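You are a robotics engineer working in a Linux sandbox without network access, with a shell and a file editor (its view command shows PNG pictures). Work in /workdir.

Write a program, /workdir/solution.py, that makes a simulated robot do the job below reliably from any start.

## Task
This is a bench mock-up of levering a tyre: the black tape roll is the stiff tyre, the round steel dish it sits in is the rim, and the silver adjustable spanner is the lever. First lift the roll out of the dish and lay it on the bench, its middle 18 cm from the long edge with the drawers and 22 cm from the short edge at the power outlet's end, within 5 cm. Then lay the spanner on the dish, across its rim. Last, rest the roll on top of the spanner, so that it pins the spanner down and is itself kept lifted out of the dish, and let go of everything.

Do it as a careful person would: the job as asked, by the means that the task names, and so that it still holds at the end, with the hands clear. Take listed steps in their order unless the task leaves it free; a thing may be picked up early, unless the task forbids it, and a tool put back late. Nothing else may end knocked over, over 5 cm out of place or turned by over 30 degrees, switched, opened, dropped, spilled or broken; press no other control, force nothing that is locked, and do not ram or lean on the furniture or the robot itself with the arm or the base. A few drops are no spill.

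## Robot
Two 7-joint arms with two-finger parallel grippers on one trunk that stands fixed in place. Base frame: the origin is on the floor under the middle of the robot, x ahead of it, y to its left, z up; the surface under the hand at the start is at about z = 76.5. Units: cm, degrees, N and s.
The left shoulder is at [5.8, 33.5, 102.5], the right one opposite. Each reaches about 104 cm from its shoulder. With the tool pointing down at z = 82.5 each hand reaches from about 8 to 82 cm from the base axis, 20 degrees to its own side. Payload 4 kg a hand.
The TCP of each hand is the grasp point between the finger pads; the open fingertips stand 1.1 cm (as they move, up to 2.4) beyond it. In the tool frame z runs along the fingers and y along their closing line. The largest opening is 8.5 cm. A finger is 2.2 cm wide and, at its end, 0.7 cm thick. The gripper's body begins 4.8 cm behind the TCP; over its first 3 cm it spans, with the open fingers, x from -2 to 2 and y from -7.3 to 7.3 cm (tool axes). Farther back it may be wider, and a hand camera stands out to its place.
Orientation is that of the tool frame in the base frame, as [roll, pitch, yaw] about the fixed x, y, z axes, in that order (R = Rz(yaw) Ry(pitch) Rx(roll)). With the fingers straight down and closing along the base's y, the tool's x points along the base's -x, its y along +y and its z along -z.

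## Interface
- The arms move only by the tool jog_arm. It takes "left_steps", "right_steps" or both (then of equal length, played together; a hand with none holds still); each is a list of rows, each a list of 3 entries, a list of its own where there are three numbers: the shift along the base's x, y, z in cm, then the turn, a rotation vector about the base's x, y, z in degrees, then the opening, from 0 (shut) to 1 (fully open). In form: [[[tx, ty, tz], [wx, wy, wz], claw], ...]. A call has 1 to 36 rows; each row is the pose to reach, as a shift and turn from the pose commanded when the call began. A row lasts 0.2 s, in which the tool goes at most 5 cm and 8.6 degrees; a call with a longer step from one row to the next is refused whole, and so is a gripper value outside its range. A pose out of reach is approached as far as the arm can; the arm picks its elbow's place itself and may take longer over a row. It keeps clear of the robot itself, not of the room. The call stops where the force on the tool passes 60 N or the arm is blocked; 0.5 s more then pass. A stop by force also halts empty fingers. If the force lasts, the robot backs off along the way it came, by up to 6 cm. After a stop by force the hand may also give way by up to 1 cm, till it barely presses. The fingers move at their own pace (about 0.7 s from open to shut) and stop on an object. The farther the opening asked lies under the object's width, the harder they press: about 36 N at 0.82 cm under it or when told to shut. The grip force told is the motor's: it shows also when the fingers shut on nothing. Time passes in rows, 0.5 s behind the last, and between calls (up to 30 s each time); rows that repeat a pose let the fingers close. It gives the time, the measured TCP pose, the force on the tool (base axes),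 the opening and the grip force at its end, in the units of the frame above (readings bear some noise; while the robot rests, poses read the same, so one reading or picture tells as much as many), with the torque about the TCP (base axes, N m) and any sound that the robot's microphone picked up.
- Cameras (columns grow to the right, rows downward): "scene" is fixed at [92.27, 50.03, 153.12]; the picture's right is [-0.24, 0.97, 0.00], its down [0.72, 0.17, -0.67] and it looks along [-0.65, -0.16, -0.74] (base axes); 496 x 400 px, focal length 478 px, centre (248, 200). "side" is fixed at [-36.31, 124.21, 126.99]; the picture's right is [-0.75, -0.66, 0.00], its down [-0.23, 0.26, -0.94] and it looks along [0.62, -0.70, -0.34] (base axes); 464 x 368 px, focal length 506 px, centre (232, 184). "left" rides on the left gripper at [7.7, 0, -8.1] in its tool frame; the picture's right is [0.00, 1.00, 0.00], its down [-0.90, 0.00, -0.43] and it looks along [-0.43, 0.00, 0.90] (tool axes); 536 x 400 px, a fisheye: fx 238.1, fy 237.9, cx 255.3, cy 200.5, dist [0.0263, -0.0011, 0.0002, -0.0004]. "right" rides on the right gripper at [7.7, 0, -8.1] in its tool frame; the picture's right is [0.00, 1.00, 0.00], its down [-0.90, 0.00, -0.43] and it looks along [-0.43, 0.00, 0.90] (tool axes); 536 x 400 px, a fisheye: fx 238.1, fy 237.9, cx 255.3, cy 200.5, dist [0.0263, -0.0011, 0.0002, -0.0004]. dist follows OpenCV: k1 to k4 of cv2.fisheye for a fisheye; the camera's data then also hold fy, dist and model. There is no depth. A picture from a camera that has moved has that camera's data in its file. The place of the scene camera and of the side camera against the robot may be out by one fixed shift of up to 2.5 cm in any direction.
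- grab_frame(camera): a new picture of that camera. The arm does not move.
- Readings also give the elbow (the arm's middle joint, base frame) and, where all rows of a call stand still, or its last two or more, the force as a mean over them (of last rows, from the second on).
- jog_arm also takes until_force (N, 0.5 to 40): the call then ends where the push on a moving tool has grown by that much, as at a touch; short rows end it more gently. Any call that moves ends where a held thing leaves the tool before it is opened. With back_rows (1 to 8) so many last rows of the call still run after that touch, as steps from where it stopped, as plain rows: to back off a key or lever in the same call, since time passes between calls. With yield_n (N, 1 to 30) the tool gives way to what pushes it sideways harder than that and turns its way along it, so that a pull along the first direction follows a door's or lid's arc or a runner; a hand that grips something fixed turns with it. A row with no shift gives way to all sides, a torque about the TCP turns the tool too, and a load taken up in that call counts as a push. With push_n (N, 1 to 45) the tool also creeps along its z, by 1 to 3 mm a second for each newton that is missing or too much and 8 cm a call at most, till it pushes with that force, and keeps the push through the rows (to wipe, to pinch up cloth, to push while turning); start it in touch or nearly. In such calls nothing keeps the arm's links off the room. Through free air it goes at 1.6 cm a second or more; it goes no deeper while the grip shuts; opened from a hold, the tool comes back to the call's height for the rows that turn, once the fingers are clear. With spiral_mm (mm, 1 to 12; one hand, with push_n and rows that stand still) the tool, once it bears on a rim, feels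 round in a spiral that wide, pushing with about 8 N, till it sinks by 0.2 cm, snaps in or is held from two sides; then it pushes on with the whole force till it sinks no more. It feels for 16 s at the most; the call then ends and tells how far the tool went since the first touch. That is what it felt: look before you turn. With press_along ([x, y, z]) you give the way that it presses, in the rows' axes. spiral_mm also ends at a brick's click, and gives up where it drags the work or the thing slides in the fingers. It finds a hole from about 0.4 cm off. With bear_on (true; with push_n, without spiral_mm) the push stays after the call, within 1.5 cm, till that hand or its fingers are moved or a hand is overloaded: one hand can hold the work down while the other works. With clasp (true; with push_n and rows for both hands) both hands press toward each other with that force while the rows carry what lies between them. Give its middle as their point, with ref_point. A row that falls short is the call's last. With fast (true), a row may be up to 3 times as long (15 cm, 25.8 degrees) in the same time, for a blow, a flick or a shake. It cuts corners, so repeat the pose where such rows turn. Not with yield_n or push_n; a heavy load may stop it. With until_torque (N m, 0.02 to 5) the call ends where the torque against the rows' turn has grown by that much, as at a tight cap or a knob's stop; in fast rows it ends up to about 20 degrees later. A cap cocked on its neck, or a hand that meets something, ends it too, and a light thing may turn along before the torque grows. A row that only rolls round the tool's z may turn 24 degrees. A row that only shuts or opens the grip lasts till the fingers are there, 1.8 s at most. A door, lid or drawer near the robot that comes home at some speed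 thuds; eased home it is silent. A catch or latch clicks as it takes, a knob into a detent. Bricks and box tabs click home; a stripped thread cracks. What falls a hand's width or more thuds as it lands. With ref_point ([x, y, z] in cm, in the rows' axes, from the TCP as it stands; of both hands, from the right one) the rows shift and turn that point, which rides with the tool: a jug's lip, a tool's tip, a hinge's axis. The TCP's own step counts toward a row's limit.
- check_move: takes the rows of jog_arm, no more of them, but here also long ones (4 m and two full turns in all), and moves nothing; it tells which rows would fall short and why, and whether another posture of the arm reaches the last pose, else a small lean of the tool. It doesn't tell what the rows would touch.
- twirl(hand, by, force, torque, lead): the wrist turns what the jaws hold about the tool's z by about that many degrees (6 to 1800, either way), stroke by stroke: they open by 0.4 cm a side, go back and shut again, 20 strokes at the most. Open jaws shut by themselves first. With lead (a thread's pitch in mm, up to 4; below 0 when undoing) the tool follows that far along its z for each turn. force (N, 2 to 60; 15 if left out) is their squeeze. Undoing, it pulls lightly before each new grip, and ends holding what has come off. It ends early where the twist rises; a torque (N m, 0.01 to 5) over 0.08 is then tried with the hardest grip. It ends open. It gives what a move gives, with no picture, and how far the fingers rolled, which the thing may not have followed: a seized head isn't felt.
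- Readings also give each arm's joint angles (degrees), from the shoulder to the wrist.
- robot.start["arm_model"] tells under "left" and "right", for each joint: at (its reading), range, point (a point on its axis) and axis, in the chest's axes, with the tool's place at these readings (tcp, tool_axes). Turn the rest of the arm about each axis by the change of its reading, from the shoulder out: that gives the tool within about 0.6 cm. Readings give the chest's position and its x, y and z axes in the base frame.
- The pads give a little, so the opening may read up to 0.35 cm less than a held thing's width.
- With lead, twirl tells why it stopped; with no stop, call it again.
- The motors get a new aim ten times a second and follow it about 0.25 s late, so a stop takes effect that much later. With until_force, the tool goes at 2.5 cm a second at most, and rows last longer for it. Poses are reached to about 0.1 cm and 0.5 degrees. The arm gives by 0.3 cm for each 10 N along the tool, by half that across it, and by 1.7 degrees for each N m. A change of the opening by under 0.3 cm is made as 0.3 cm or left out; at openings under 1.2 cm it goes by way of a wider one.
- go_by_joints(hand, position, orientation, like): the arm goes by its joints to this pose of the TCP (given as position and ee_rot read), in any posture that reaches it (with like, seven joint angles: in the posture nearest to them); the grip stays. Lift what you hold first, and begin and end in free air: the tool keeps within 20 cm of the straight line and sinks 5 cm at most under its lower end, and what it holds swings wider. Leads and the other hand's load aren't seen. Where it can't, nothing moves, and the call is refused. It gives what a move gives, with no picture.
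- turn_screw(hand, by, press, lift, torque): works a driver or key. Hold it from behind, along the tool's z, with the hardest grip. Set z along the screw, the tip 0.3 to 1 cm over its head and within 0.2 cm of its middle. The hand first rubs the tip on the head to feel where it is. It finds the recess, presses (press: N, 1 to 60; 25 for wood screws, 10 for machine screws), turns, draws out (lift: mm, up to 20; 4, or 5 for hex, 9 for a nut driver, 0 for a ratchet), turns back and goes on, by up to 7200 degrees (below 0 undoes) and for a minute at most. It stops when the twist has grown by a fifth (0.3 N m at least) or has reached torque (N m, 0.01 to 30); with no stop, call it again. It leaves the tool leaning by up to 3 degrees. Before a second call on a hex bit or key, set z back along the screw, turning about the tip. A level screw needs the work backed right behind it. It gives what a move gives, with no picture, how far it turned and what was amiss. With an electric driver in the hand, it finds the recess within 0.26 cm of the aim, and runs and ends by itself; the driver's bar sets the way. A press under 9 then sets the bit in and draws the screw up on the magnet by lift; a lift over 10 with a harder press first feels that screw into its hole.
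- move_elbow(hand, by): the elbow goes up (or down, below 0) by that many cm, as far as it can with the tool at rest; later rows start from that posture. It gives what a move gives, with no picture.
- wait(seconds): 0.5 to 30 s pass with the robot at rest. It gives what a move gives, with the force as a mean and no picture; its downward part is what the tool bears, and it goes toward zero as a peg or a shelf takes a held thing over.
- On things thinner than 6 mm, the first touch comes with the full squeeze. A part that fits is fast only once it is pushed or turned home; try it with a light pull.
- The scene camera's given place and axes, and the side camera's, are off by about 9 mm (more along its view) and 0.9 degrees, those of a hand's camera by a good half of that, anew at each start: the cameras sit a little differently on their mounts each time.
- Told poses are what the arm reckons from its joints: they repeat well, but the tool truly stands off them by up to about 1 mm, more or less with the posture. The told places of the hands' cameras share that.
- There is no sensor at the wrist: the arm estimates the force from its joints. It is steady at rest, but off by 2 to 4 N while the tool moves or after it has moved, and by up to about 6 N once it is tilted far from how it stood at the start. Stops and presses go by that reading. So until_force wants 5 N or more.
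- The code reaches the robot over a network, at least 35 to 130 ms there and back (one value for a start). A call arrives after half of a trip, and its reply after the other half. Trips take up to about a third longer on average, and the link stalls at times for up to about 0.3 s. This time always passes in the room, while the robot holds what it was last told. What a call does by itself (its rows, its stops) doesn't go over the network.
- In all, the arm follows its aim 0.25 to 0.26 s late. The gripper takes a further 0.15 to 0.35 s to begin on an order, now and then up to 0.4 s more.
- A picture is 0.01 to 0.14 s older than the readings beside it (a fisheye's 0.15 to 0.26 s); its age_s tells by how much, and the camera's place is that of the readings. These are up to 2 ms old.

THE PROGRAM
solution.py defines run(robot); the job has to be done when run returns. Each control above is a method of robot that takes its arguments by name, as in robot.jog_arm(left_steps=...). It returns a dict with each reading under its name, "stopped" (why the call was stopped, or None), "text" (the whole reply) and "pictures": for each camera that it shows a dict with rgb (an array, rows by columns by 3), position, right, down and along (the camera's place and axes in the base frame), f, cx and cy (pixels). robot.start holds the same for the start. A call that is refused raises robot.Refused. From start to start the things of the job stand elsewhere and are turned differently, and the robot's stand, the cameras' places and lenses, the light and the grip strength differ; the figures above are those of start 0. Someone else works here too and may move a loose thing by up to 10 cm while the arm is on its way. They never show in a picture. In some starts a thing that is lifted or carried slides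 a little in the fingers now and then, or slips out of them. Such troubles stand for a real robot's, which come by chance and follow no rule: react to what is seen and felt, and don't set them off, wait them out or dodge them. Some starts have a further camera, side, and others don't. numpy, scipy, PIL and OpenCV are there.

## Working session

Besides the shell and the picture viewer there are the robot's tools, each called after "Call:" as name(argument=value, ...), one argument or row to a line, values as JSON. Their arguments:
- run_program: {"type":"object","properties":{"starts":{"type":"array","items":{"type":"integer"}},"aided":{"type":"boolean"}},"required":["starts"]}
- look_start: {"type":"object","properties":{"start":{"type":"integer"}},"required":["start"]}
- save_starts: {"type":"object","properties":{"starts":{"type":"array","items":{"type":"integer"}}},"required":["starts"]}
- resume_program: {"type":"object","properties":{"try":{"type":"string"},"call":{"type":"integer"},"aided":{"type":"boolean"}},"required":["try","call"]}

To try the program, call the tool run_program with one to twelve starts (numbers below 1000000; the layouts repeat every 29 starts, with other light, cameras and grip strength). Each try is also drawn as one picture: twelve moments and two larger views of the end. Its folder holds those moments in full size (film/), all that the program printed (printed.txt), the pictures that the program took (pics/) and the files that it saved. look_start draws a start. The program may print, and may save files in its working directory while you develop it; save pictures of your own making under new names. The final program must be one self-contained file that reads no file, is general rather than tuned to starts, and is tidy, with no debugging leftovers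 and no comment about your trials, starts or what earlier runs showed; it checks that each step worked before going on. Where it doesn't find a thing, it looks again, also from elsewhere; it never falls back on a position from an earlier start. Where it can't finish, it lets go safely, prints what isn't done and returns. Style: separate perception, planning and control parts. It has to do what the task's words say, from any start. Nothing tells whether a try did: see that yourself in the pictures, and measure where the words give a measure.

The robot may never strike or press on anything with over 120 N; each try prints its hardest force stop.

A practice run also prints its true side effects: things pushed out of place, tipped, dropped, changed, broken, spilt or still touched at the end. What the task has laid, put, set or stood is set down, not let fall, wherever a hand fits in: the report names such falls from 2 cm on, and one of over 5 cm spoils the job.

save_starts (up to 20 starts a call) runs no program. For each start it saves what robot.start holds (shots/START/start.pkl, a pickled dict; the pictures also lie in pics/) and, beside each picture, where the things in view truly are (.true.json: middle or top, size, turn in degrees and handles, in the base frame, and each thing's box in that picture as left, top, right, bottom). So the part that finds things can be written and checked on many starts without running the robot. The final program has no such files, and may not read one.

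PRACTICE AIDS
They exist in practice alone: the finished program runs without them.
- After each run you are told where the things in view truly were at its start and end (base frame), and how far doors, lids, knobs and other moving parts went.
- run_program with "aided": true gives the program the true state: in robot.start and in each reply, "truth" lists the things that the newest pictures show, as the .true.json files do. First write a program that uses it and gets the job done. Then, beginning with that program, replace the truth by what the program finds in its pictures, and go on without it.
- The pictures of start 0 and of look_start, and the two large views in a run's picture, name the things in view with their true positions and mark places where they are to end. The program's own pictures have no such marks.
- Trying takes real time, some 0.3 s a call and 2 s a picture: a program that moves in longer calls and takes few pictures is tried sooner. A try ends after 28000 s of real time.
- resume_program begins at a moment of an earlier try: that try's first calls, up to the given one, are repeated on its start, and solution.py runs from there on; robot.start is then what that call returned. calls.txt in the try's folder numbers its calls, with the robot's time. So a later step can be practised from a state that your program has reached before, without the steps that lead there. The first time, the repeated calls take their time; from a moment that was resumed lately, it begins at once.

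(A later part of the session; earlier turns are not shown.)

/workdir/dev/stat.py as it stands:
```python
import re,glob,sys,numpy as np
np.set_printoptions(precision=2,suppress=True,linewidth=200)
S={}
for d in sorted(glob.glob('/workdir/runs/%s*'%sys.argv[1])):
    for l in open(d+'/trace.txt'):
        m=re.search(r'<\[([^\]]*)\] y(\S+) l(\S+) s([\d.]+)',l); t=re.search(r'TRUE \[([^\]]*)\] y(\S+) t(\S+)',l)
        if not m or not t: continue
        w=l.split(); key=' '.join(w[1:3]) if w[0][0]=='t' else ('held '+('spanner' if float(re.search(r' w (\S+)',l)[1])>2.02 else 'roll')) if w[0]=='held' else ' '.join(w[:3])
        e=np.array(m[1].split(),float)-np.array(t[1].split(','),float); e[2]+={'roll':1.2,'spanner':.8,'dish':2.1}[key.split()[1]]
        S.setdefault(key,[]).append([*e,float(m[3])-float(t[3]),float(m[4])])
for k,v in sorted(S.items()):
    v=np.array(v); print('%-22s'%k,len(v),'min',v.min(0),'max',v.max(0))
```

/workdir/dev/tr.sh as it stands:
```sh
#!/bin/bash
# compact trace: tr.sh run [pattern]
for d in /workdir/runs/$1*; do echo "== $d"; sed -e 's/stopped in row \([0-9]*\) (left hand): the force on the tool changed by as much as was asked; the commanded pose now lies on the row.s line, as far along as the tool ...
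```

Call:
run_program(
  starts=[8,13,3,4,5,11,24,19,22,12,16,14],
  aided=true,
)

```text
start 8: the program ran to its end; ended at 215 s after 118 calls; force stops 0; side effects: none; picture: runs/029_start8/film.png
truly, at the start (base frame, cm): gaffer tape roll middle [68.6, -0.7, 79.1], turned -135.0 degrees; workbench front top [81.3, 23.4, 76.5], turned -135.0 degrees; adjustable spanner middle [66.9, 16.4, 77.3], turned -129.0 degrees; steel parts dish middle [68.6, -0.7, 78.6], turned -135.0 degrees; battery charger middle [75.0, -38.2, 81.8], turned -135.0 degrees; right bench drawer middle [53.7, -7.4, 65.5], slid to 0.0 (shut 0.0, open 32.0); flat washer middle [83.5, -20.4, 76.6], turned -135.0 degrees; flat washer middle [87.0, -18.0, 76.6], turned -135.0 degrees; medium lag bolt middle [84.7, -3.0, 77.3], turned -135.0 degrees; battery charger cord middle [72.7, -52.1, 77.3]
truly, at the end (base frame, cm): gaffer tape roll middle [68.6, -0.8, 83.0], turned -144.0 degrees; workbench front top [81.3, 23.4, 76.5], turned -135.0 degrees; adjustable spanner middle [69.0, -0.8, 81.4], turned 153.0 degrees; steel parts dish middle [68.6, -0.7, 78.6], turned -134.0 degrees; medium lag bolt middle [84.7, -3.0, 77.3], turned -135.0 degrees; short lag bolt middle [88.9, -5.2, 77.3], turned -135.0 degrees; flat washer middle [83.5, -20.4, 76.6], turned -135.0 degrees; flat washer middle [89.5, -14.5, 76.6], turned -135.0 degrees; flat washer middle [87.0, -18.0, 76.6], turned -135.0 degrees; battery charger plug middle [73.1, -57.5, 82.9], turned -135.0 degrees; impact socket middle [103.2, 0.0, 78.4], turned -135.0 degrees
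truly, parts that move: right bench drawer slides from 0 (shut) to 320 (open) mm: 0 at the start, 0 to 0 on the way, 0 at the end; middle bench drawer slides from 0 (shut) to 320 (open) mm: 0 at the start, 0 to 0 on the way, 0 at the end; grey thermometer trigger slides from 0 (shut) to 7 (open) mm: -0 at the start, -0 to -0 on the way, -0 at the end
Done.

start 13: the program ran to its end; ended at 219 s after 121 calls; force stops 0; side effects: none; picture: runs/029_start13/film.png
truly, at the start (base frame, cm): gaffer tape roll middle [65.1, -4.2, 79.1], turned -135.0 degrees; workbench front top [77.8, 19.8, 76.5], turned -135.0 degrees; adjustable spanner middle [75.6, 28.8, 77.3], turned -159.0 degrees; steel parts dish middle [65.1, -4.2, 78.6], turned -135.0 degrees; battery charger middle [71.4, -41.7, 81.8], turned -135.0 degrees; right bench drawer middle [50.1, -10.9, 65.5], slid to 0.0 (shut 0.0, open 32.0); flat washer middle [80.0, -24.0, 76.6], turned -135.0 degrees; medium lag bolt middle [81.1, -6.5, 77.3], turned -135.0 degrees; flat washer middle [83.5, -21.6, 76.6], turned -135.0 degrees; short lag bolt middle [85.3, -8.7, 77.3], turned -135.0 degrees; flat washer middle [85.9, -18.0, 76.6], turned -135.0 degrees
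truly, at the end (base frame, cm): gaffer tape roll middle [65.1, -4.5, 83.0], turned -136.0 degrees; workbench front top [77.8, 19.8, 76.5], turned -135.0 degrees; adjustable spanner middle [65.6, -4.5, 81.4], turned 148.0 degrees; steel parts dish middle [65.1, -4.2, 78.6], turned -136.0 degrees; medium lag bolt middle [81.1, -6.5, 77.3], turned -135.0 degrees; short lag bolt middle [85.3, -8.7, 77.3], turned -135.0 degrees; flat washer middle [80.0, -24.0, 76.6], turned -135.0 degrees; flat washer middle [85.9, -18.0, 76.6], turned -135.0 degrees; flat washer middle [83.5, -21.6, 76.6], turned -135.0 degrees; battery charger plug middle [69.5, -61.0, 82.9], turned -135.0 degrees; battery charger cord middle [69.1, -55.6, 77.3]; impact socket middle [99.7, -3.5, 78.4], turned -135.0 degrees; battery charger middle [71.4, -41.7, 81.8], turned -135.0 degrees; grey thermometer trigger middle [97.9, 13.3, 78.6], slid to -0.0 (shut 0.0, open 0.7)
truly, parts that move: right bench drawer slides from 0 (shut) to 320 (open) mm: 0 at the start, 0 to 0 on the way, 0 at the end; middle bench drawer slides from 0 (shut) to 320 (open) mm: 0 at the start, 0 to 0 on the way, 0 at the end; grey thermometer trigger slides from 0 (shut) to 7 (open) mm: -0 at the start, -0 to -0 on the way, -0 at the end; left bench drawer slides from 0 (shut) to 320 (open) mm: 0 at the start, 0 to 0 on the way, 0 at the end
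Done.

start 3: the program ran to its end; ended at 264 s after 135 calls; force stops 0; side effects: none; picture: runs/029_start3/film.png
truly, at the start (base frame, cm): gaffer tape roll middle [72.1, 2.8, 79.1], turned -135.0 degrees; workbench front top [84.8, 26.9, 76.5], turned -135.0 degrees; adjustable spanner middle [93.2, 27.7, 77.3], turned -128.0 degrees; steel parts dish middle [72.1, 2.8, 78.6], turned -135.0 degrees; right bench drawer middle [57.2, -3.9, 65.5], slid to 0.0 (shut 0.0, open 32.0); battery charger middle [78.5, -34.6, 81.8], turned -135.0 degrees; flat washer middle [87.0, -16.9, 76.6], turned -135.0 degrees
truly, at the end (base frame, cm): gaffer tape roll middle [72.5, 2.8, 83.0], turned -119.0 degrees; workbench front top [84.8, 26.9, 76.5], turned -135.0 degrees; adjustable spanner middle [73.0, 2.7, 81.4], turned 156.0 degrees; steel parts dish middle [72.1, 2.8, 78.6], turned -135.0 degrees; medium lag bolt middle [88.2, 0.5, 77.3], turned -135.0 degrees; short lag bolt middle [92.4, -1.6, 77.3], turned -135.0 degrees; flat washer middle [87.0, -16.9, 76.6], turned -135.0 degrees; flat washer middle [93.0, -10.9, 76.6], turned -135.0 degrees; flat washer middle [90.6, -14.5, 76.6], turned -135.0 degrees; right bench drawer middle [57.2, -3.9, 65.5], slid to 0.0 (shut 0.0, open 32.0); impact socket middle [106.8, 3.6, 78.4], turned -135.0 degrees; battery charger plug middle [76.6, -53.9, 82.9], turned -135.0 degrees; middle bench drawer middle [86.7, 25.7, 65.5], slid to 0.0 (shut 0.0, open 32.0)
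truly, parts that move: right bench drawer slides from 0 (shut) to 320 (open) mm: 0 at the start, 0 to 0 on the way, 0 at the end; middle bench drawer slides from 0 (shut) to 320 (open) mm: 0 at the start, 0 to 0 on the way, 0 at the end; grey thermometer trigger slides from 0 (shut) to 7 (open) mm: -0 at the start, -0 to -0 on the way, -0 at the end
Done.

start 4: the program ran to its end; ended at 229 s after 118 calls; force stops 0; side effects: none; picture: runs/029_start4/film.png
truly, at the start (base frame, cm): gaffer tape roll middle [72.1, 2.8, 79.1], turned -135.0 degrees; workbench front top [84.8, 26.9, 76.5], turned -135.0 degrees; adjustable spanner middle [92.8, 38.3, 77.3], turned -179.0 degrees; steel parts dish middle [72.1, 2.8, 78.6], turned -135.0 degrees; right bench drawer middle [57.2, -3.9, 65.5], slid to 0.0 (shut 0.0, open 32.0)
truly, at the end (base frame, cm): gaffer tape roll middle [72.4, 3.0, 83.0], turned -145.0 degrees; workbench front top [84.8, 26.9, 76.5], turned -135.0 degrees; adjustable spanner middle [72.7, 2.7, 81.4], turned 158.0 degrees; steel parts dish middle [72.1, 2.8, 78.6], turned -135.0 degrees; medium lag bolt middle [88.2, 0.5, 77.3], turned -135.0 degrees; short lag bolt middle [92.4, -1.6, 77.3], turned -135.0 degrees; flat washer middle [87.0, -16.9, 76.6], turned -135.0 degrees; flat washer middle [93.0, -10.9, 76.6], turned -135.0 degrees; flat washer middle [90.6, -14.5, 76.6], turned -135.0 degrees; right bench drawer middle [57.2, -3.9, 65.5], slid to 0.0 (shut 0.0, open 32.0); impact socket middle [106.8, 3.6, 78.4], turned -135.0 degrees; battery charger plug middle [76.6, -53.9, 82.9], turned -135.0 degrees; middle bench drawer middle [86.7, 25.7, 65.5], slid to 0.0 (shut 0.0, open 32.0)
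truly, parts that move: right bench drawer slides from 0 (shut) to 320 (open) mm: 0 at the start, 0 to 0 on the way, 0 at the end; middle bench drawer slides from 0 (shut) to 320 (open) mm: 0 at the start, 0 to 0 on the way, 0 at the end; grey thermometer trigger slides from 0 (shut) to 7 (open) mm: -0 at the start, -0 to -0 on the way, -0 at the end; grey thermometer unit key slides from 0 (shut) to 2 (open) mm: -0 at the start, -0 to -0 on the way, -0 at the end; left bench drawer slides from 0 (shut) to 320 (open) mm: 0 at the start, 0 to 0 on the way, 0 at the end
Done.

start 5: the program ran to its end; ended at 256 s after 129 calls; force stops 0; side effects: none; picture: runs/029_start5/film.png
truly, at the start (base frame, cm): gaffer tape roll middle [68.6, -0.7, 79.1], turned -135.0 degrees; workbench front top [81.3, 23.4, 76.5], turned -135.0 degrees; adjustable spanner middle [85.8, 26.4, 77.3], turned 141.0 degrees; steel parts dish middle [68.6, -0.7, 78.6], turned -135.0 degrees; right bench drawer middle [53.7, -7.4, 65.5], slid to 0.0 (shut 0.0, open 32.0); battery charger middle [75.0, -38.2, 81.8], turned -135.0 degrees; flat washer middle [83.5, -20.4, 76.6], turned -135.0 degrees; medium lag bolt middle [84.7, -3.0, 77.3], turned -135.0 degrees; flat washer middle [87.0, -18.0, 76.6], turned -135.0 degrees
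truly, at the end (base frame, cm): gaffer tape roll middle [68.6, -1.1, 83.0], turned -143.0 degrees; workbench front top [81.3, 23.4, 76.5], turned -135.0 degrees; adjustable spanner middle [69.0, -1.1, 81.4], turned 153.0 degrees; steel parts dish middle [68.5, -0.9, 78.6], turned -134.0 degrees; medium lag bolt middle [84.7, -3.0, 77.3], turned -135.0 degrees; short lag bolt middle [88.9, -5.2, 77.3], turned -135.0 degrees; flat washer middle [83.5, -20.4, 76.6], turned -135.0 degrees; flat washer middle [89.5, -14.5, 76.6], turned -135.0 degrees; flat washer middle [87.0, -18.0, 76.6], turned -135.0 degrees; right bench drawer middle [53.7, -7.4, 65.5], slid to 0.0 (shut 0.0, open 32.0); battery charger plug middle [73.1, -57.5, 82.9], turned -135.0 degrees; impact socket middle [103.2, 0.0, 78.4], turned -135.0 degrees; middle bench drawer middle [83.2, 22.2, 65.5], slid to 0.0 (shut 0.0, open 32.0); battery charger cord middle [72.7, -52.1, 77.3]
truly, parts that move: right bench drawer slides from 0 (shut) to 320 (open) mm: 0 at the start, 0 to 0 on the way, 0 at the end; middle bench drawer slides from 0 (shut) to 320 (open) mm: 0 at the start, 0 to 0 on the way, 0 at the end; grey thermometer trigger slides from 0 (shut) to 7 (open) mm: -0 at the start, -0 to -0 on the way, -0 at the end
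Done.

start 11: the program ran to its end; ended at 215 s after 118 calls; force stops 0; side effects: none; picture: runs/029_start11/film.png
truly, at the start (base frame, cm): gaffer tape roll middle [68.6, -0.7, 79.1], turned -135.0 degrees; workbench front top [81.3, 23.4, 76.5], turned -135.0 degrees; adjustable spanner middle [78.8, 23.4, 77.3], turned -35.0 degrees; steel parts dish middle [68.6, -0.7, 78.6], turned -135.0 degrees; right bench drawer middle [53.7, -7.4, 65.5], slid to 0.0 (shut 0.0, open 32.0)
truly, at the end (base frame, cm): gaffer tape roll middle [68.7, -0.8, 83.0], turned -125.0 degrees; workbench front top [81.3, 23.4, 76.5], turned -135.0 degrees; adjustable spanner middle [68.2, -0.6, 81.4], turned -28.0 degrees; steel parts dish middle [68.6, -0.7, 78.6], turned -135.0 degrees; medium lag bolt middle [84.7, -3.0, 77.3], turned -135.0 degrees; short lag bolt middle [88.9, -5.2, 77.3], turned -135.0 degrees; flat washer middle [83.5, -20.4, 76.6], turned -135.0 degrees; flat washer middle [89.5, -14.5, 76.6], turned -135.0 degrees; flat washer middle [87.0, -18.0, 76.6], turned -135.0 degrees; battery charger plug middle [73.1, -57.5, 82.9], turned -135.0 degrees; impact socket middle [103.2, 0.0, 78.4], turned -135.0 degrees; battery charger cord middle [72.7, -52.1, 77.3]
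truly, parts that move: right bench drawer slides from 0 (shut) to 320 (open) mm: 0 at the start, 0 to 0 on the way, 0 at the end; middle bench drawer slides from 0 (shut) to 320 (open) mm: 0 at the start, 0 to 0 on the way, 0 at the end; grey thermometer trigger slides from 0 (shut) to 7 (open) mm: -0 at the start, -0 to -0 on the way, -0 at the end; grey thermometer unit key slides from 0 (shut) to 2 (open) mm: -0 at the start, -0 to -0 on the way, -0 at the end
Done.

start 24: the program ran to its end; ended at 384 s after 209 calls; force stops 0; side effects: none; picture: runs/029_start24/film.png
truly, at the start (base frame, cm): gaffer tape roll middle [65.1, 2.8, 79.1], turned -135.0 degrees; workbench front top [77.8, 26.9, 76.5], turned -135.0 degrees; adjustable spanner middle [87.0, 35.8, 77.3], turned 82.0 degrees; steel parts dish middle [65.1, 2.8, 78.6], turned -135.0 degrees; battery charger plug middle [69.5, -53.9, 82.9], turned -135.0 degrees; battery charger cord middle [69.1, -48.5, 77.3]; battery charger middle [71.4, -34.6, 81.8], turned -135.0 degrees
truly, at the end (base frame, cm): gaffer tape roll middle [64.9, 3.0, 83.0], turned -133.0 degrees; workbench front top [77.8, 26.9, 76.5], turned -135.0 degrees; adjustable spanner middle [64.6, 3.0, 81.4], turned -26.0 degrees; steel parts dish middle [65.0, 2.8, 78.6], turned -135.0 degrees; medium lag bolt middle [81.1, 0.5, 77.3], turned -135.0 degrees; short lag bolt middle [85.3, -1.6, 77.3], turned -135.0 degrees; flat washer middle [80.0, -16.9, 76.6], turned -135.0 degrees; flat washer middle [85.9, -10.9, 76.6], turned -135.0 degrees; flat washer middle [83.5, -14.5, 76.6], turned -135.0 degrees; battery charger plug middle [69.5, -53.9, 82.9], turned -135.0 degrees; battery charger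 cord middle [69.1, -48.5, 77.3]; impact socket middle [99.7, 3.6, 78.4], turned -135.0 degrees
truly, parts that move: right bench drawer slides from 0 (shut) to 320 (open) mm: 0 at the start, 0 to 0 on the way, 0 at the end; middle bench drawer slides from 0 (shut) to 320 (open) mm: 0 at the start, 0 to 0 on the way, 0 at the end; grey thermometer trigger slides from 0 (shut) to 7 (open) mm: -0 at the start, -0 to -0 on the way, -0 at the end
Setback: the arm stopped in row 6 (left hand): the held thing left the tool.
Setback: the arm stopped in row 5 (left hand): the held thing left the tool.
Setback: the arm stopped in row 5 (left hand): the held thing left the tool.
Done.

start 19: the program ran to its end; ended at 220 s after 118 calls; force stops 0; side effects: none; picture: runs/029_start19/film.png
truly, at the start (base frame, cm): gaffer tape roll middle [72.1, -4.2, 79.1], turned -135.0 degrees; workbench front top [84.9, 19.8, 76.5], turned -135.0 degrees; adjustable spanner middle [91.1, 29.1, 77.3], turned -144.0 degrees; steel parts dish middle [72.1, -4.2, 78.6], turned -135.0 degrees; right bench drawer middle [57.2, -10.9, 65.5], slid to 0.0 (shut 0.0, open 32.0)
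truly, at the end (base frame, cm): gaffer tape roll middle [72.3, -4.3, 83.0], turned -120.0 degrees; workbench front top [84.9, 19.8, 76.5], turned -135.0 degrees; adjustable spanner middle [72.7, -4.3, 81.4], turned 153.0 degrees; steel parts dish middle [72.2, -4.2, 78.6], turned -135.0 degrees; medium lag bolt middle [88.2, -6.5, 77.3], turned -135.0 degrees; short lag bolt middle [92.4, -8.7, 77.3], turned -135.0 degrees; flat washer middle [87.0, -24.0, 76.6], turned -135.0 degrees; flat washer middle [93.0, -18.0, 76.6], turned -135.0 degrees; flat washer middle [90.6, -21.6, 76.6], turned -135.0 degrees; impact socket middle [106.8, -3.5, 78.4], turned -135.0 degrees; battery charger plug middle [76.6, -61.0, 82.9], turned -135.0 degrees
truly, parts that move: right bench drawer slides from 0 (shut) to 320 (open) mm: 0 at the start, 0 to 0 on the way, 0 at the end; middle bench drawer slides from 0 (shut) to 320 (open) mm: 0 at the start, 0 to 0 on the way, 0 at the end; grey thermometer trigger slides from 0 (shut) to 7 (open) mm: -0 at the start, -0 to -0 on the way, -0 at the end; left bench drawer slides from 0 (shut) to 320 (open) mm: 0 at the start, 0 to 0 on the way, 0 at the end
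Done.

start 22: the program ran to its end; ended at 252 s after 142 calls; force stops 0; side effects: none; picture: runs/029_start22/film.png
truly, at the start (base frame, cm): gaffer tape roll middle [72.1, 2.8, 79.1], turned -135.0 degrees; workbench front top [84.8, 26.9, 76.5], turned -135.0 degrees; adjustable spanner middle [91.2, 32.4, 77.3], turned -149.0 degrees; steel parts dish middle [72.1, 2.8, 78.6], turned -135.0 degrees; right bench drawer middle [57.2, -3.9, 65.5], slid to 0.0 (shut 0.0, open 32.0); battery charger middle [78.5, -34.6, 81.8], turned -135.0 degrees; flat washer middle [87.0, -16.9, 76.6], turned -135.0 degrees; medium lag bolt middle [88.2, 0.5, 77.3], turned -135.0 degrees; flat washer middle [90.6, -14.5, 76.6], turned -135.0 degrees
truly, at the end (base frame, cm): gaffer tape roll middle [72.5, 2.3, 83.0], turned -136.0 degrees; workbench front top [84.8, 26.9, 76.5], turned -135.0 degrees; adjustable spanner middle [73.1, 2.3, 81.4], turned 155.0 degrees; steel parts dish middle [72.1, 2.7, 78.6], turned -135.0 degrees; medium lag bolt middle [88.2, 0.5, 77.3], turned -135.0 degrees; short lag bolt middle [92.4, -1.6, 77.3], turned -135.0 degrees; flat washer middle [87.0, -16.9, 76.6], turned -135.0 degrees; flat washer middle [93.0, -10.9, 76.6], turned -135.0 degrees; flat washer middle [90.6, -14.5, 76.6], turned -135.0 degrees; right bench drawer middle [57.2, -3.9, 65.5], slid to 0.0 (shut 0.0, open 32.0); impact socket middle [106.8, 3.6, 78.4], turned -135.0 degrees; battery charger plug middle [76.6, -53.9, 82.9], turned -135.0 degrees; battery charger middle [78.5, -34.6, 81.8], turned -135.0 degrees; middle bench drawer middle [86.7, 25.7, 65.5], slid to 0.0 (shut 0.0, open 32.0)
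truly, parts that move: right bench drawer slides from 0 (shut) to 320 (open) mm: 0 at the start, 0 to 0 on the way, 0 at the end; middle bench drawer slides from 0 (shut) to 320 (open) mm: 0 at the start, 0 to 0 on the way, 0 at the end; grey thermometer trigger slides from 0 (shut) to 7 (open) mm: -0 at the start, -0 to -0 on the way, -0 at the end; grey thermometer unit key slides from 0 (shut) to 2 (open) mm: -0 at the start, -0 to -0 on the way, -0 at the end
Setback: the arm stopped in row 11 (left hand): the held thing left the tool.
Done.

start 12: the program ran to its end; ended at 250 s after 129 calls; force stops 0; side effects: none; picture: runs/029_start12/film.png
truly, at the start (base frame, cm): gaffer tape roll middle [72.1, 2.8, 79.1], turned -135.0 degrees; workbench front top [84.8, 26.9, 76.5], turned -135.0 degrees; adjustable spanner middle [94.7, 34.0, 77.3], turned -142.0 degrees; steel parts dish middle [72.1, 2.8, 78.6], turned -135.0 degrees; right bench drawer middle [57.2, -3.9, 65.5], slid to 0.0 (shut 0.0, open 32.0)
truly, at the end (base frame, cm): gaffer tape roll middle [72.1, 2.7, 83.0], turned -149.0 degrees; workbench front top [84.8, 26.9, 76.5], turned -135.0 degrees; adjustable spanner middle [72.6, 2.7, 81.4], turned 156.0 degrees; steel parts dish middle [72.1, 2.8, 78.6], turned -135.0 degrees; medium lag bolt middle [88.2, 0.5, 77.3], turned -135.0 degrees; short lag bolt middle [92.4, -1.6, 77.3], turned -135.0 degrees; flat washer middle [87.0, -16.9, 76.6], turned -135.0 degrees; flat washer middle [93.0, -10.9, 76.6], turned -135.0 degrees; flat washer middle [90.6, -14.5, 76.6], turned -135.0 degrees; right bench drawer middle [57.2, -3.9, 65.5], slid to 0.0 (shut 0.0, open 32.0); battery charger plug middle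 [76.6, -53.9, 82.9], turned -135.0 degrees; impact socket middle [106.8, 3.6, 78.4], turned -135.0 degrees; middle bench drawer middle [86.7, 25.7, 65.5], slid to 0.0 (shut 0.0, open 32.0)
truly, parts that move: right bench drawer slides from 0 (shut) to 320 (open) mm: 0 at the start, 0 to 0 on the way, 0 at the end; middle bench drawer slides from 0 (shut) to 320 (open) mm: 0 at the start, 0 to 0 on the way, 0 at the end; grey thermometer trigger slides from 0 (shut) to 7 (open) mm: -0 at the start, -0 to -0 on the way, -0 at the end; left bench drawer slides from 0 (shut) to 320 (open) mm: 0 at the start, 0 to 0 on the way, 0 at the end
Done.

start 16: the program ran to its end; ended at 243 s after 122 calls; force stops 0; side effects: none; picture: runs/029_start16/film.png
truly, at the start (base frame, cm): gaffer tape roll middle [72.1, -4.2, 79.1], turned -135.0 degrees; workbench front top [84.8, 19.8, 76.5], turned -135.0 degrees; adjustable spanner middle [93.3, 27.9, 77.3], turned 129.0 degrees; steel parts dish middle [72.1, -4.2, 78.6], turned -135.0 degrees; right bench drawer middle [57.2, -10.9, 65.5], slid to 0.0 (shut 0.0, open 32.0)
truly, at the end (base frame, cm): gaffer tape roll middle [72.4, -4.2, 83.0], turned -128.0 degrees; workbench front top [84.8, 19.8, 76.5], turned -135.0 degrees; adjustable spanner middle [72.8, -4.2, 81.4], turned 150.0 degrees; steel parts dish middle [72.2, -4.1, 78.6], turned -135.0 degrees; medium lag bolt middle [88.2, -6.5, 77.3], turned -135.0 degrees; short lag bolt middle [92.4, -8.7, 77.3], turned -135.0 degrees; flat washer middle [87.0, -24.0, 76.6], turned -135.0 degrees; flat washer middle [93.0, -18.0, 76.6], turned -135.0 degrees; flat washer middle [90.6, -21.5, 76.6], turned -135.0 degrees;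 right bench drawer middle [57.2, -10.9, 65.5], slid to 0.0 (shut 0.0, open 32.0); impact socket middle [106.8, -3.5, 78.4], turned -135.0 degrees; middle bench drawer middle [86.7, 18.6, 65.5], slid to 0.0 (shut 0.0, open 32.0); battery charger plug middle [76.6, -61.0, 82.9], turned -135.0 degrees; grey thermometer trigger middle [105.0, 13.3, 78.6], slid to -0.0 (shut 0.0, open 0.7)
truly, parts that move: right bench drawer slides from 0 (shut) to 320 (open) mm: 0 at the start, 0 to 0 on the way, 0 at the end; middle bench drawer slides from 0 (shut) to 320 (open) mm: 0 at the start, 0 to 0 on the way, 0 at the end; grey thermometer trigger slides from 0 (shut) to 7 (open) mm: -0 at the start, -0 to -0 on the way, -0 at the end; left bench drawer slides from 0 (shut) to 320 (open) mm: 0 at the start, 0 to 0 on the way, 0 at the end
Done.

start 14: the program ran to its end; ended at 289 s after 159 calls; force stops 0; side effects: none; picture: runs/029_start14/film.png
truly, at the start (base frame, cm): gaffer tape roll middle [72.1, -4.2, 79.1], turned -135.0 degrees; workbench front top [84.8, 19.8, 76.5], turned -135.0 degrees; adjustable spanner middle [83.6, 12.4, 77.3], turned 60.0 degrees; steel parts dish middle [72.1, -4.2, 78.6], turned -135.0 degrees; right bench drawer middle [57.2, -10.9, 65.5], slid to 0.0 (shut 0.0, open 32.0); battery charger middle [78.5, -41.7, 81.8], turned -135.0 degrees; flat washer middle [87.0, -24.0, 76.6], turned -135.0 degrees
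truly, at the end (base frame, cm): gaffer tape roll middle [72.0, -4.3, 83.0], turned -128.0 degrees; workbench front top [84.8, 19.8, 76.5], turned -135.0 degrees; adjustable spanner middle [71.7, -4.1, 81.4], turned -30.0 degrees; steel parts dish middle [72.1, -4.3, 78.6], turned -135.0 degrees; medium lag bolt middle [88.2, -6.5, 77.3], turned -135.0 degrees; short lag bolt middle [92.4, -8.7, 77.3], turned -135.0 degrees; flat washer middle [87.0, -24.0, 76.6], turned -135.0 degrees; flat washer middle [93.0, -18.0, 76.6], turned -135.0 degrees; flat washer middle [90.6, -21.5, 76.6], turned -135.0 degrees; impact socket middle [106.8, -3.5, 78.4], turned -135.0 degrees; battery charger plug middle [76.6, -61.0, 82.9], turned -135.0 degrees
truly, parts that move: right bench drawer slides from 0 (shut) to 320 (open) mm: 0 at the start, 0 to 0 on the way, 0 at the end; middle bench drawer slides from 0 (shut) to 320 (open) mm: 0 at the start, 0 to 0 on the way, 0 at the end; grey thermometer trigger slides from 0 (shut) to 7 (open) mm: -0 at the start, -0 to -0 on the way, -0 at the end
Setback: the arm stopped in row 8 (left hand): the held thing left the tool.
Done.
```

```bash
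cd /workdir && for s in 24 22 14; do dev/tr.sh 029_start$s 'grip|shut|STOP|held|LET|locate spanner|lie|drag|lower|shove'; done
```

```text
== /workdir/runs/029_start24
shove [0. 0. 0.]
grip <[66.81 6.25 80.96] [-27. -0. -0.]> o3.0 True local [1.78 3.5 3.06] skew -27.00
shut 1.65 23.30 [ 0.11 0.14 -0.03]
held <[64.78 2.05 81.87] y-0.2 l0.9 s0.71> w 1.65 TRUE [64.8, 2.2, 83.1] y-132.0 t0 pic 14
held <[ 47.53 -10.55 77.82] y-20.0 l0.1 s0.71> w 1.65 TRUE [47.5, -10.4, 79.1] y-152.0 t0 pic 15
STOP touch row 13 <[50.96 -7.33 79.54] [-47. -0. 0.]> 1.65
lower <[50.89 -7.3 79.6 ] [-47. -0. 0.]> [ 0.07 -0.03 -0.06] -1.50 -0.10 1.80 w 1.65
t112 locate spanner <[86.82 35.75 76.5 ] y81.9 l0.0 s0.76> TRUE [87.0, 35.8, 77.3] y82.0 t0 pic 18
shove [0. 0. 0.]
t121 locate spanner <[86.94 35.73 76.5 ] y82.1 l0.0 s0.77> TRUE [87.0, 35.8, 77.3] y82.0 t0 pic 20
grip <[86.61 35.96 79.1 ] [58. 40. 0.]> o5.2 False local [0.19 0.36 2.6 ] skew -24.00
shut 2.09 23.60 [ 0.06 -0.04 0.24]
lie <[86.64 35.92 79.34] [58. 40. 0.]> <[86.71 35.91 76.5 ] y58.4 l0.0 s0.81> TRUE [86.7, 35.9, 77.3] y58.0 t0 -> <[85.3 35.09 79.34] [42. 40. 0.]>
drag <[85.28 35.08 76.54] y42.0 l0.1 s0.81> <[85.22 35.11 79.38] [42. 40. 0.]> 2.09
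t160 locate spanner <[85.22 34.99 76.5 ] y42.1 l0.0 s0.74> TRUE [85.3, 35.1, 77.3] y42.0 t0 pic 23
grip <[85.02 34.81 79.19] [42. 26. -0.]> o4.0 True local [-0.27 0. 2.69] skew 0.00
shut 2.09 23.40 [0. 0.11 0.07]
held <[85.37 34.99 81.91] y42.5 l0.5 s0.69> w 2.09 TRUE [85.4, 35.0, 82.7] y42.0 t0 pic 26
STOP stopped in row 6 (left hand): the held thing left the tool; the commanded pose is now the measured one <[80.48 27.56 84.75] [27. 26. -0.]> 0.00
LET GO
t197 locate spanner <[82.78 28.89 76.5 ] y28.0 l0.0 s0.73> TRUE [82.9, 28.9, 77.3] y28.0 t0 pic 28
shove [-0.01 0.01 0. ]
t204 locate spanner <[82.77 28.84 76.5 ] y28.1 l0.0 s0.74> TRUE [82.9, 28.9, 77.3] y28.0 t0 pic 30
grip <[82.53 28.71 79.19] [28. 26. -0.]> o4.0 True local [-0.27 0. 2.69] skew 0.00
shut 2.09 24.00 [-0.02 -0.03 0.03]
held <[82.88 28.64 81.94] y29.0 l4.6 s0.74> w 2.09 TRUE [82.9, 28.7, 82.5] y28.0 t4 pic 33
STOP stopped in row 5 (left hand): the held thing left the tool; the commanded pose is now the measured one <[79.12 23.7 85.4 ] [18. 27. 0.]> 0.00
LET GO
t240 locate spanner <[80.78 25.5 76.5 ] y22.8 l0.0 s0.74> TRUE [80.9, 25.5, 77.3] y23.0 t0 pic 35
shove [0.02 0. 0. ]
t248 locate spanner <[80.81 25.5 76.5 ] y23.0 l0.0 s0.75> TRUE [80.9, 25.5, 77.3] y23.0 t0 pic 37
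grip <[80.56 25.39 79.19] [23. 26. -0.]> o4.0 True local [-0.27 0. 2.69] skew 0.00
shut 2.09 23.70 [ 0.03 -0.01 -0. ]
STOP stopped in row 5 (left hand): the held thing left the tool; the commanded pose is now the measured one <[80.7 25.4 82.8] [23. 26. 0.]> 0.00
LET GO
t283 locate spanner <[80.83 25.43 76.5 ] y23.0 l0.0 s0.75> TRUE [80.9, 25.5, 77.3] y23.0 t0 pic 41
shove [ 0. -0.02 0. ]
t290 locate spanner <[80.8 25.45 76.5 ] y23.1 l0.0 s0.76> TRUE [80.9, 25.5, 77.3] y23.0 t0 pic 43
grip <[80.55 25.34 79.19] [23. 26. -0.]> o4.0 True local [-0.27 0. 2.69] skew 0.00
shut 2.09 23.80 [-0.02 0.01 -0.03]
held <[80.96 25.4 81.9 ] y23.5 l0.6 s0.72> w 2.09 TRUE [81.0, 25.5, 82.7] y23.0 t0 pic 46
held <[70.76 11.33 81.94] y-6.9 l0.9 s0.70> w 2.09 TRUE [70.7, 11.4, 82.8] y-8.0 t0 pic 47
held <[64.58 2.94 82.02] y-26.2 l0.6 s0.70> w 2.09 TRUE [64.6, 3.0, 82.8] y-27.0 t1 pic 48
STOP touch row 13 <[64.32 3.21 83.3 ] [-26. 26. 0.]> 2.09
lower <[64.33 3.22 83.39] [-27. 26. 0.]> [-0.01 -0.01 -0.09] -0.40 -0.60 -0.40 w 2.09
t337 locate spanner <[64.55 3.08 80.7 ] y-26.0 l0.0 s0.59> TRUE [64.6, 3.0, 81.4] y-26.0 t0 pic 50
grip <[ 44.15 -13.62 79.3 ] [-46. 2. -0.]> o4.0 True local [-3.37 -3.16 2.8 ] skew -46.33
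shut 1.71 23.80 [-0.02 -0.04 0.03]
held <[ 47.42 -10.58 83.4 ] y-0.0 l0.5 s0.79> w 1.71 TRUE [47.5, -10.5, 84.7] y-153.0 t0 pic 54
held <[53.58 -5.86 83.44] y6.8 l1.1 s0.78> w 1.71 TRUE [53.6, -5.7, 84.7] y-146.0 t1 pic 55
held <[65.01 2.85 83.16] y20.1 l2.8 s0.72> w 1.71 TRUE [65.0, 3.0, 84.4] y-133.0 t3 pic 56
STOP touch row 12 <[62.77 -1.05 84.63] [-26. 6. 0.]> 1.71
lower <[62.8 -1.07 84.71] [-26. 5. 0.]> [-0.03 0.02 -0.08] -0.60 -0.30 1.40 w 1.71
t381 locate spanner <[64.48 3.02 80.7 ] y-25.9 l0.0 s0.64> TRUE [64.6, 3.0, 81.4] y-26.0 t0 pic 58
== /workdir/runs/029_start22
shove [0. 0. 0.]
grip <[73.1 6.61 81.05] [-15. 5. -0.]> o3.0 True local [0.87 3.81 3.15] skew -14.75
shut 1.96 24.90 [0.03 0.19 0.01]
held <[72.18 2.04 81.87] y-0.1 l0.6 s0.71> w 1.96 TRUE [72.0, 2.1, 83.1] y-131.0 t0 pic 13
held <[ 54.7 -10.71 77.73] y-28.1 l2.0 s0.69> w 1.88 TRUE [54.5, -10.6, 79.0] y-154.0 t2 pic 14
STOP touch row 12 <[57.62 -7.18 79.75] [-43. 3. 0.]> 1.88
lower <[57.62 -7.15 79.83] [-43. 3. 0.]> [ 0. -0.03 -0.08] 0.00 -1.30 1.10 w 1.88
t111 locate spanner <[91.3 32.28 76.5 ] y-149.0 l0.0 s0.79> TRUE [91.2, 32.4, 77.3] y-149.0 t0 pic 17
shove [0. 0. 0.]
t119 locate spanner <[91.32 32.28 76.5 ] y-149.1 l0.0 s0.79> TRUE [91.2, 32.4, 77.3] y-149.0 t0 pic 19
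grip <[89.85 31.41 79.17] [31. 32. -0.]> o4.0 True local [1.71 0. 2.67] skew 0.00
shut 2.23 24.90 [ 0.06 0.05 -0.01]
held <[91.39 32.26 81.93] y-149.1 l0.5 s0.71> w 2.23 TRUE [91.3, 32.3, 82.7] y-149.0 t0 pic 22
held <[79.55 13.36 81.9 ] y175.5 l2.6 s0.66> w 2.08 TRUE [79.3, 13.5, 82.3] y175.0 t3 pic 23
STOP stopped in row 11 (left hand): the held thing left the tool; the commanded pose is now the measured one <[71.23 3.15 84.69] [-25. 35. 0.]> 0.00
LET GO
t162 locate spanner <[72.82 2.82 80.7 ] y155.4 l0.0 s0.76> TRUE [72.7, 2.8, 81.4] y154.0 t0 pic 25
shove [-0.02 0.01 0. ]
t166 locate spanner <[72.43 2.77 79.38] y153.9 l5.9 s0.74> TRUE [72.7, 2.8, 81.4] y154.0 t0 pic 27
grip <[71.45 3.28 81.82] [-26. 10. -1.]> o4.0 True local [ 1.35 -0. 2.31] skew 0.14
shut 2.33 24.30 [ 0.01 -0.01 -0.01]
held <[72.23 2.95 82.65] y155.1 l0.3 s0.62> w 2.33 TRUE [72.6, 2.7, 83.9] y154.0 t0 pic 30
held <[72.21 2.95 82.65] y155.0 l0.5 s0.66> w 2.33 TRUE [72.6, 2.7, 83.9] y154.0 t0 pic 31
held <[72.6 2.4 81.92] y156.0 l0.3 s0.63> w 2.33 TRUE [73.0, 2.3, 83.1] y155.0 t0 pic 32
STOP touch row 17 <[71.9 2.75 82.53] [-25. 12. 1.]> 2.33
lower <[71.92 2.72 83.05] [-25. 12. 0.]> [-0.02 0.03 -0.52] -1.20 0.00 -0.40 w 2.33
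t205 locate spanner <[73.11 2.1 80.7 ] y154.9 l0.0 s0.69> TRUE [73.1, 2.3, 81.4] y155.0 t0 pic 34
grip <[57.45 -6.99 79.48] [-42. 17. -0.]> o4.0 True local [2.81 3.68 2.98] skew -42.05
shut 1.92 25.00 [0.01 0.04 0.1 ]
held <[ 54.8 -10.72 83.41] y-0.0 l1.1 s0.58> w 1.92 TRUE [54.7, -10.6, 84.7] y-154.0 t0 pic 38
held <[60.94 -6.36 83.42] y6.3 l1.4 s0.61> w 1.84 TRUE [60.8, -6.3, 84.7] y-147.0 t1 pic 39
held <[72.6 2.32 83.16] y16.7 l3.4 s0.70> w 1.84 TRUE [72.5, 2.3, 84.4] y-136.0 t3 pic 40
STOP touch row 14 <[74.49 6.51 84.91] [-26. 13. 1.]> 1.84
lower <[74.43 6.54 84.99] [-26. 12. 1.]> [ 0.06 -0.03 -0.08] -0.40 0.10 1.30 w 1.84
t249 locate spanner <[73.12 2.09 80.7 ] y154.9 l0.0 s0.76> TRUE [73.1, 2.3, 81.4] y155.0 t0 pic 42
== /workdir/runs/029_start14
shove [0. 0. 0.]
grip <[69.18 -6.91 81.12] [-45. 10. -0.]> o3.0 True local [-2.94 -2.57 3.22] skew -44.71
shut 1.95 39.00 [0.01 0.03 0.09]
held <[72.69 -3.84 81.95] y-0.0 l0.2 s0.64> w 1.95 TRUE [72.7, -3.8, 83.3] y-136.0 t0 pic 13
held <[ 54.54 -17.79 77.75] y-1.9 l0.6 s0.74> w 1.95 TRUE [54.5, -17.7, 79.1] y-138.0 t0 pic 14
STOP touch row 13 <[ 51.05 -20.69 79.61] [-47. 10. -0.]> 1.95
lower <[ 51.01 -20.65 79.72] [-47. 10. 0.]> [ 0.04 -0.04 -0.11] -1.00 0.90 0.40 w 1.95
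t114 locate spanner <[83.51 12.38 76.5 ] y59.1 l0.0 s0.74> TRUE [83.6, 12.4, 77.3] y60.0 t0 pic 17
shove [0. 0. 0.]
t123 locate spanner <[83.54 12.43 76.5 ] y59.2 l0.0 s0.74> TRUE [83.6, 12.4, 77.3] y60.0 t0 pic 19
grip <[83.38 12.7 79.1 ] [41. 40. -0.]> o4.8 False local [0.15 0.28 2.6 ] skew -18.00
shut 2.08 39.00 [0.01 0. 0.19]
lie <[83.34 12.73 79.29] [41. 40. -0.]> <[83.38 12.81 76.5 ] y41.3 l0.0 s0.79> TRUE [83.5, 12.7, 77.3] y42.0 t1 -> <[81.85 12.28 79.29] [25. 40. -0.]>
drag <[81.91 12.38 76.53] y25.2 l0.3 s0.79> <[81.83 12.32 79.32] [25. 40. -0.]> 2.08
t163 locate spanner <[81.83 12.19 76.5 ] y25.2 l0.0 s0.74> TRUE [81.9, 12.2, 77.3] y26.0 t0 pic 22
grip <[81.58 12.08 79.19] [25. 26. -0.]> o4.0 True local [-0.27 0. 2.69] skew 0.00
shut 2.08 38.70 [ 0.02 -0.03 0.01]
held <[81.88 12.31 81.86] y25.6 l0.1 s0.70> w 2.08 TRUE [81.9, 12.2, 82.7] y26.0 t0 pic 25
held <[77.47 5.11 81.96] y1.4 l0.7 s0.66> w 2.08 TRUE [77.5, 5.0, 82.8] y2.0 t0 pic 26
STOP stopped in row 8 (left hand): the held thing left the tool; the commanded pose is now the measured one <[71.58 -3.67 84.61] [-29. 25. 0.]> 0.00
LET GO
t200 locate spanner <[73.84 -0.67 80.7 ] y-16.6 l0.0 s0.65> TRUE [73.9, -0.6, 81.4] y-16.0 t0 pic 28
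shove [ 0.02 -0.01 0. ]
t204 locate spanner <[73.76 -0.59 80.7 ] y-16.7 l0.0 s0.76> TRUE [73.9, -0.6, 81.4] y-16.0 t0 pic 30
grip <[73.5 -0.51 83.04] [-17. 26. -0.]> o4.0 True local [-0.27 0. 2.34] skew 0.00
shut 2.21 38.90 [ 0.05 -0.01 0.03]
held <[73.78 -0.67 82.68] y-16.5 l1.4 s0.63> w 2.21 TRUE [73.8, -0.7, 83.3] y-16.0 t0 pic 33
held <[73.78 -0.67 82.73] y-16.5 l1.8 s0.62> w 2.21 TRUE [73.8, -0.7, 83.3] y-16.0 t0 pic 34
held <[71.72 -4.11 82.06] y-29.7 l0.8 s0.70> w 2.21 TRUE [71.7, -4.2, 82.7] y-30.0 t2 pic 35
STOP touch row 12 <[71.49 -3.83 82.96] [-31. 27. -0.]> 2.21
lower <[71.5 -3.81 82.95] [-31. 27. -0.]> [-0.01 -0.02 0.01] -0.90 0.20 -4.00 w 2.21
t240 locate spanner <[71.64 -4.1 80.7 ] y-30.7 l0.0 s0.74> TRUE [71.7, -4.1, 81.4] y-30.0 t0 pic 37
grip <[ 50.91 -20.69 79.5 ] [-46. 22. -0.]> o4.0 True local [-3.69 -2.83 3. ] skew -46.47
shut 1.99 38.90 [-0.01 0.03 -0.01]
held <[ 54.62 -17.98 83.38] y-0.2 l0.5 s0.68> w 1.99 TRUE [54.6, -17.9, 84.7] y-139.0 t0 pic 41
held <[ 60.93 -13.18 83.45] y5.4 l4.0 s0.65> w 1.99 TRUE [60.8, -13.1, 84.8] y-134.0 t3 pic 42
held <[72.16 -4.39 83.14] y15.4 l5.6 s0.62> w 1.95 TRUE [72.0, -4.3, 84.4] y-126.0 t5 pic 43
STOP touch row 12 <[69.26 -7.89 85.04] [-31. 19. -1.]> 1.91
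lower <[69.24 -7.91 84.97] [-31. 20. -1.]> [0.02 0.02 0.07] 0.80 0.30 0.00 w 1.91
t286 locate spanner <[71.6 -4.09 80.7 ] y-30.9 l0.0 s0.79> TRUE [71.7, -4.1, 81.4] y-30.0 t0 pic 45
```

```bash
cd /workdir && python3 dev/stat.py 029; dev/tr.sh 029 'held.* w 2\.[0-9][0-9]' | cut -c1-140 | head -70
```

```text
== /workdir/runs/029_start11
held <[78.71 23.28 81.93] y-34.8 l0.3 s0.78> w 2.09 TRUE [78.7, 23.2, 82.7] y-35.0 t0 pic 22
held <[72.08 8.41 82.04] y-30.4 l1.5 s0.75> w 2.09 TRUE [72.1, 8.4, 82.7] y-31.0 t1 pic 23
held <[68.17 -0.53 81.91] y-28.1 l1.4 s0.78> w 2.09 TRUE [68.2, -0.5, 82.6] y-28.0 t1 pic 24
== /workdir/runs/029_start12
held <[90.91 28.15 81.89] y-142.9 l0.3 s0.69> w 2.28 TRUE [90.9, 28.2, 82.7] y-142.0 t0 pic 25
held <[80.9 13.86 81.94] y-177.5 l0.2 s0.70> w 2.28 TRUE [80.9, 14.0, 82.7] y-177.0 t0 pic 26
held <[72.49 2.54 81.96] y155.5 l0.3 s0.62> w 2.28 TRUE [72.6, 2.7, 82.7] y156.0 t0 pic 27
== /workdir/runs/029_start13
held <[75.41 28.65 81.78] y-158.5 l0.7 s0.74> w 2.28 TRUE [75.6, 28.8, 82.7] y-159.0 t0 pic 23
held <[68.37 5.42 81.94] y163.5 l2.7 s0.62> w 2.28 TRUE [68.7, 5.3, 82.9] y164.0 t1 pic 24
held <[65.68 -4.56 81.86] y148.2 l4.0 s0.58> w 2.28 TRUE [65.8, -4.6, 82.8] y148.0 t2 pic 25
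== /workdir/runs/029_start14
held <[81.88 12.31 81.86] y25.6 l0.1 s0.70> w 2.08 TRUE [81.9, 12.2, 82.7] y26.0 t0 pic 25
held <[77.47 5.11 81.96] y1.4 l0.7 s0.66> w 2.08 TRUE [77.5, 5.0, 82.8] y2.0 t0 pic 26
held <[73.78 -0.67 82.68] y-16.5 l1.4 s0.63> w 2.21 TRUE [73.8, -0.7, 83.3] y-16.0 t0 pic 33
held <[73.78 -0.67 82.73] y-16.5 l1.8 s0.62> w 2.21 TRUE [73.8, -0.7, 83.3] y-16.0 t0 pic 34
held <[71.72 -4.11 82.06] y-29.7 l0.8 s0.70> w 2.21 TRUE [71.7, -4.2, 82.7] y-30.0 t2 pic 35
== /workdir/runs/029_start16
held <[92.92 28.26 81.5 ] y132.3 l25.0 s0.59> w 2.25 TRUE [93.4, 27.9, 82.6] y132.0 t1 pic 23
held <[78.52 3.39 83.57] y144.7 l18.6 s0.59> w 2.25 TRUE [78.1, 3.7, 84.3] y145.0 t19 pic 24
held <[72.67 -4.49 81.88] y150.1 l3.9 s0.52> w 2.25 TRUE [72.6, -4.3, 82.9] y150.0 t0 pic 25
held <[ 54.94 -17.92 83.4 ] y0.0 l1.1 s0.66> w 2.01 TRUE [54.8, -17.8, 84.7] y-142.0 t1 pic 31
== /workdir/runs/029_start19
held <[91.23 28.87 81.88] y-144.3 l0.7 s0.72> w 2.24 TRUE [91.2, 29.1, 82.7] y-144.0 t0 pic 22
held <[78.59 5.93 81.96] y170.8 l0.5 s0.68> w 2.24 TRUE [78.7, 6.2, 82.7] y171.0 t1 pic 23
held <[72.5 -4.45 82.01] y151.2 l0.5 s0.67> w 2.24 TRUE [72.7, -4.2, 82.7] y152.0 t0 pic 24
held <[ 54.7 -17.85 83.45] y0.1 l0.7 s0.67> w 2.00 TRUE [54.8, -17.8, 84.7] y-138.0 t0 pic 30
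held <[ 61.01 -12.96 83.48] y6.4 l0.9 s0.65> w 2.00 TRUE [61.1, -12.9, 84.7] y-132.0 t1 pic 31
held <[72.26 -4.34 83.11] y18.1 l3.0 s0.74> w 2.00 TRUE [72.4, -4.3, 84.3] y-120.0 t3 pic 32
== /workdir/runs/029_start22
held <[91.39 32.26 81.93] y-149.1 l0.5 s0.71> w 2.23 TRUE [91.3, 32.3, 82.7] y-149.0 t0 pic 22
held <[79.55 13.36 81.9 ] y175.5 l2.6 s0.66> w 2.08 TRUE [79.3, 13.5, 82.3] y175.0 t3 pic 23
held <[72.23 2.95 82.65] y155.1 l0.3 s0.62> w 2.33 TRUE [72.6, 2.7, 83.9] y154.0 t0 pic 30
held <[72.21 2.95 82.65] y155.0 l0.5 s0.66> w 2.33 TRUE [72.6, 2.7, 83.9] y154.0 t0 pic 31
held <[72.6 2.4 81.92] y156.0 l0.3 s0.63> w 2.33 TRUE [73.0, 2.3, 83.1] y155.0 t0 pic 32
== /workdir/runs/029_start24
held <[85.37 34.99 81.91] y42.5 l0.5 s0.69> w 2.09 TRUE [85.4, 35.0, 82.7] y42.0 t0 pic 26
held <[82.88 28.64 81.94] y29.0 l4.6 s0.74> w 2.09 TRUE [82.9, 28.7, 82.5] y28.0 t4 pic 33
held <[80.96 25.4 81.9 ] y23.5 l0.6 s0.72> w 2.09 TRUE [81.0, 25.5, 82.7] y23.0 t0 pic 46
held <[70.76 11.33 81.94] y-6.9 l0.9 s0.70> w 2.09 TRUE [70.7, 11.4, 82.8] y-8.0 t0 pic 47
held <[64.58 2.94 82.02] y-26.2 l0.6 s0.70> w 2.09 TRUE [64.6, 3.0, 82.8] y-27.0 t1 pic 48
== /workdir/runs/029_start3
held <[88.02 24.16 81.92] y-175.6 l1.1 s0.77> w 2.31 TRUE [88.4, 24.5, 82.7] y-176.0 t0 pic 25
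held <[79.68 12.71 81.92] y169.6 l1.1 s0.73> w 2.31 TRUE [80.2, 13.0, 82.7] y170.0 t0 pic 26
held <[72.23 2.56 82.01] y155.6 l1.4 s0.77> w 2.31 TRUE [72.9, 2.7, 82.7] y156.0 t2 pic 27
== /workdir/runs/029_start4
held <[92.95 38. 81.94] y-177.9 l0.3 s0.76> w 2.22 TRUE [92.9, 38.1, 82.7] y-178.0 t0 pic 22
held <[78.37 12.3 81.96] y165.0 l0.8 s0.69> w 2.22 TRUE [78.3, 12.3, 82.7] y164.0 t0 pic 23
held <[72.62 2.45 81.89] y157.5 l0.1 s0.73> w 2.22 TRUE [72.6, 2.6, 82.7] y157.0 t0 pic 24
== /workdir/runs/029_start5
held <[88.98 32.98 81.88] y127.9 l0.3 s0.67> w 2.24 TRUE [89.2, 33.3, 82.7] y129.0 t0 pic 25
held <[73.71 6.94 81.88] y145.8 l0.1 s0.58> w 2.24 TRUE [73.9, 7.3, 82.7] y147.0 t0 pic 26
held <[68.86 -1.4 82. ] y152.3 l1.4 s0.59> w 2.24 TRUE [69.1, -1.0, 82.7] y153.0 t0 pic 27
== /workdir/runs/029_start8
held <[66.91 16.36 81.89] y-129.4 l0.3 s0.81> w 2.31 TRUE [66.9, 16.5, 82.7] y-129.0 t0 pic 22
held <[67.82 11.3 81.96] y-152.7 l1.6 s0.81> w 2.31 TRUE [67.8, 11.3, 82.7] y-152.0 t0 pic 23
held <[69.04 -0.85 81.9 ] y151.9 l0.5 s0.77> w 2.31 TRUE [69.1, -0.7, 82.7] y153.0 t2 pic 24Traceback (most recent call last):
  File "/workdir/dev/stat.py", line 9, in <module>
    e=np.array(m[1].split(),float)-np.array(t[1].split(','),float); e[2]+={'roll':1.2,'spanner':.8,'dish':2.1}[key.split()[1]]
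                                                                          ~~~~~~~~~~~~~~~~~~~~~~~~~~~~~~~~~~~~^^^^^^^^^^^^^^^^
KeyError: '<[83.34'
```

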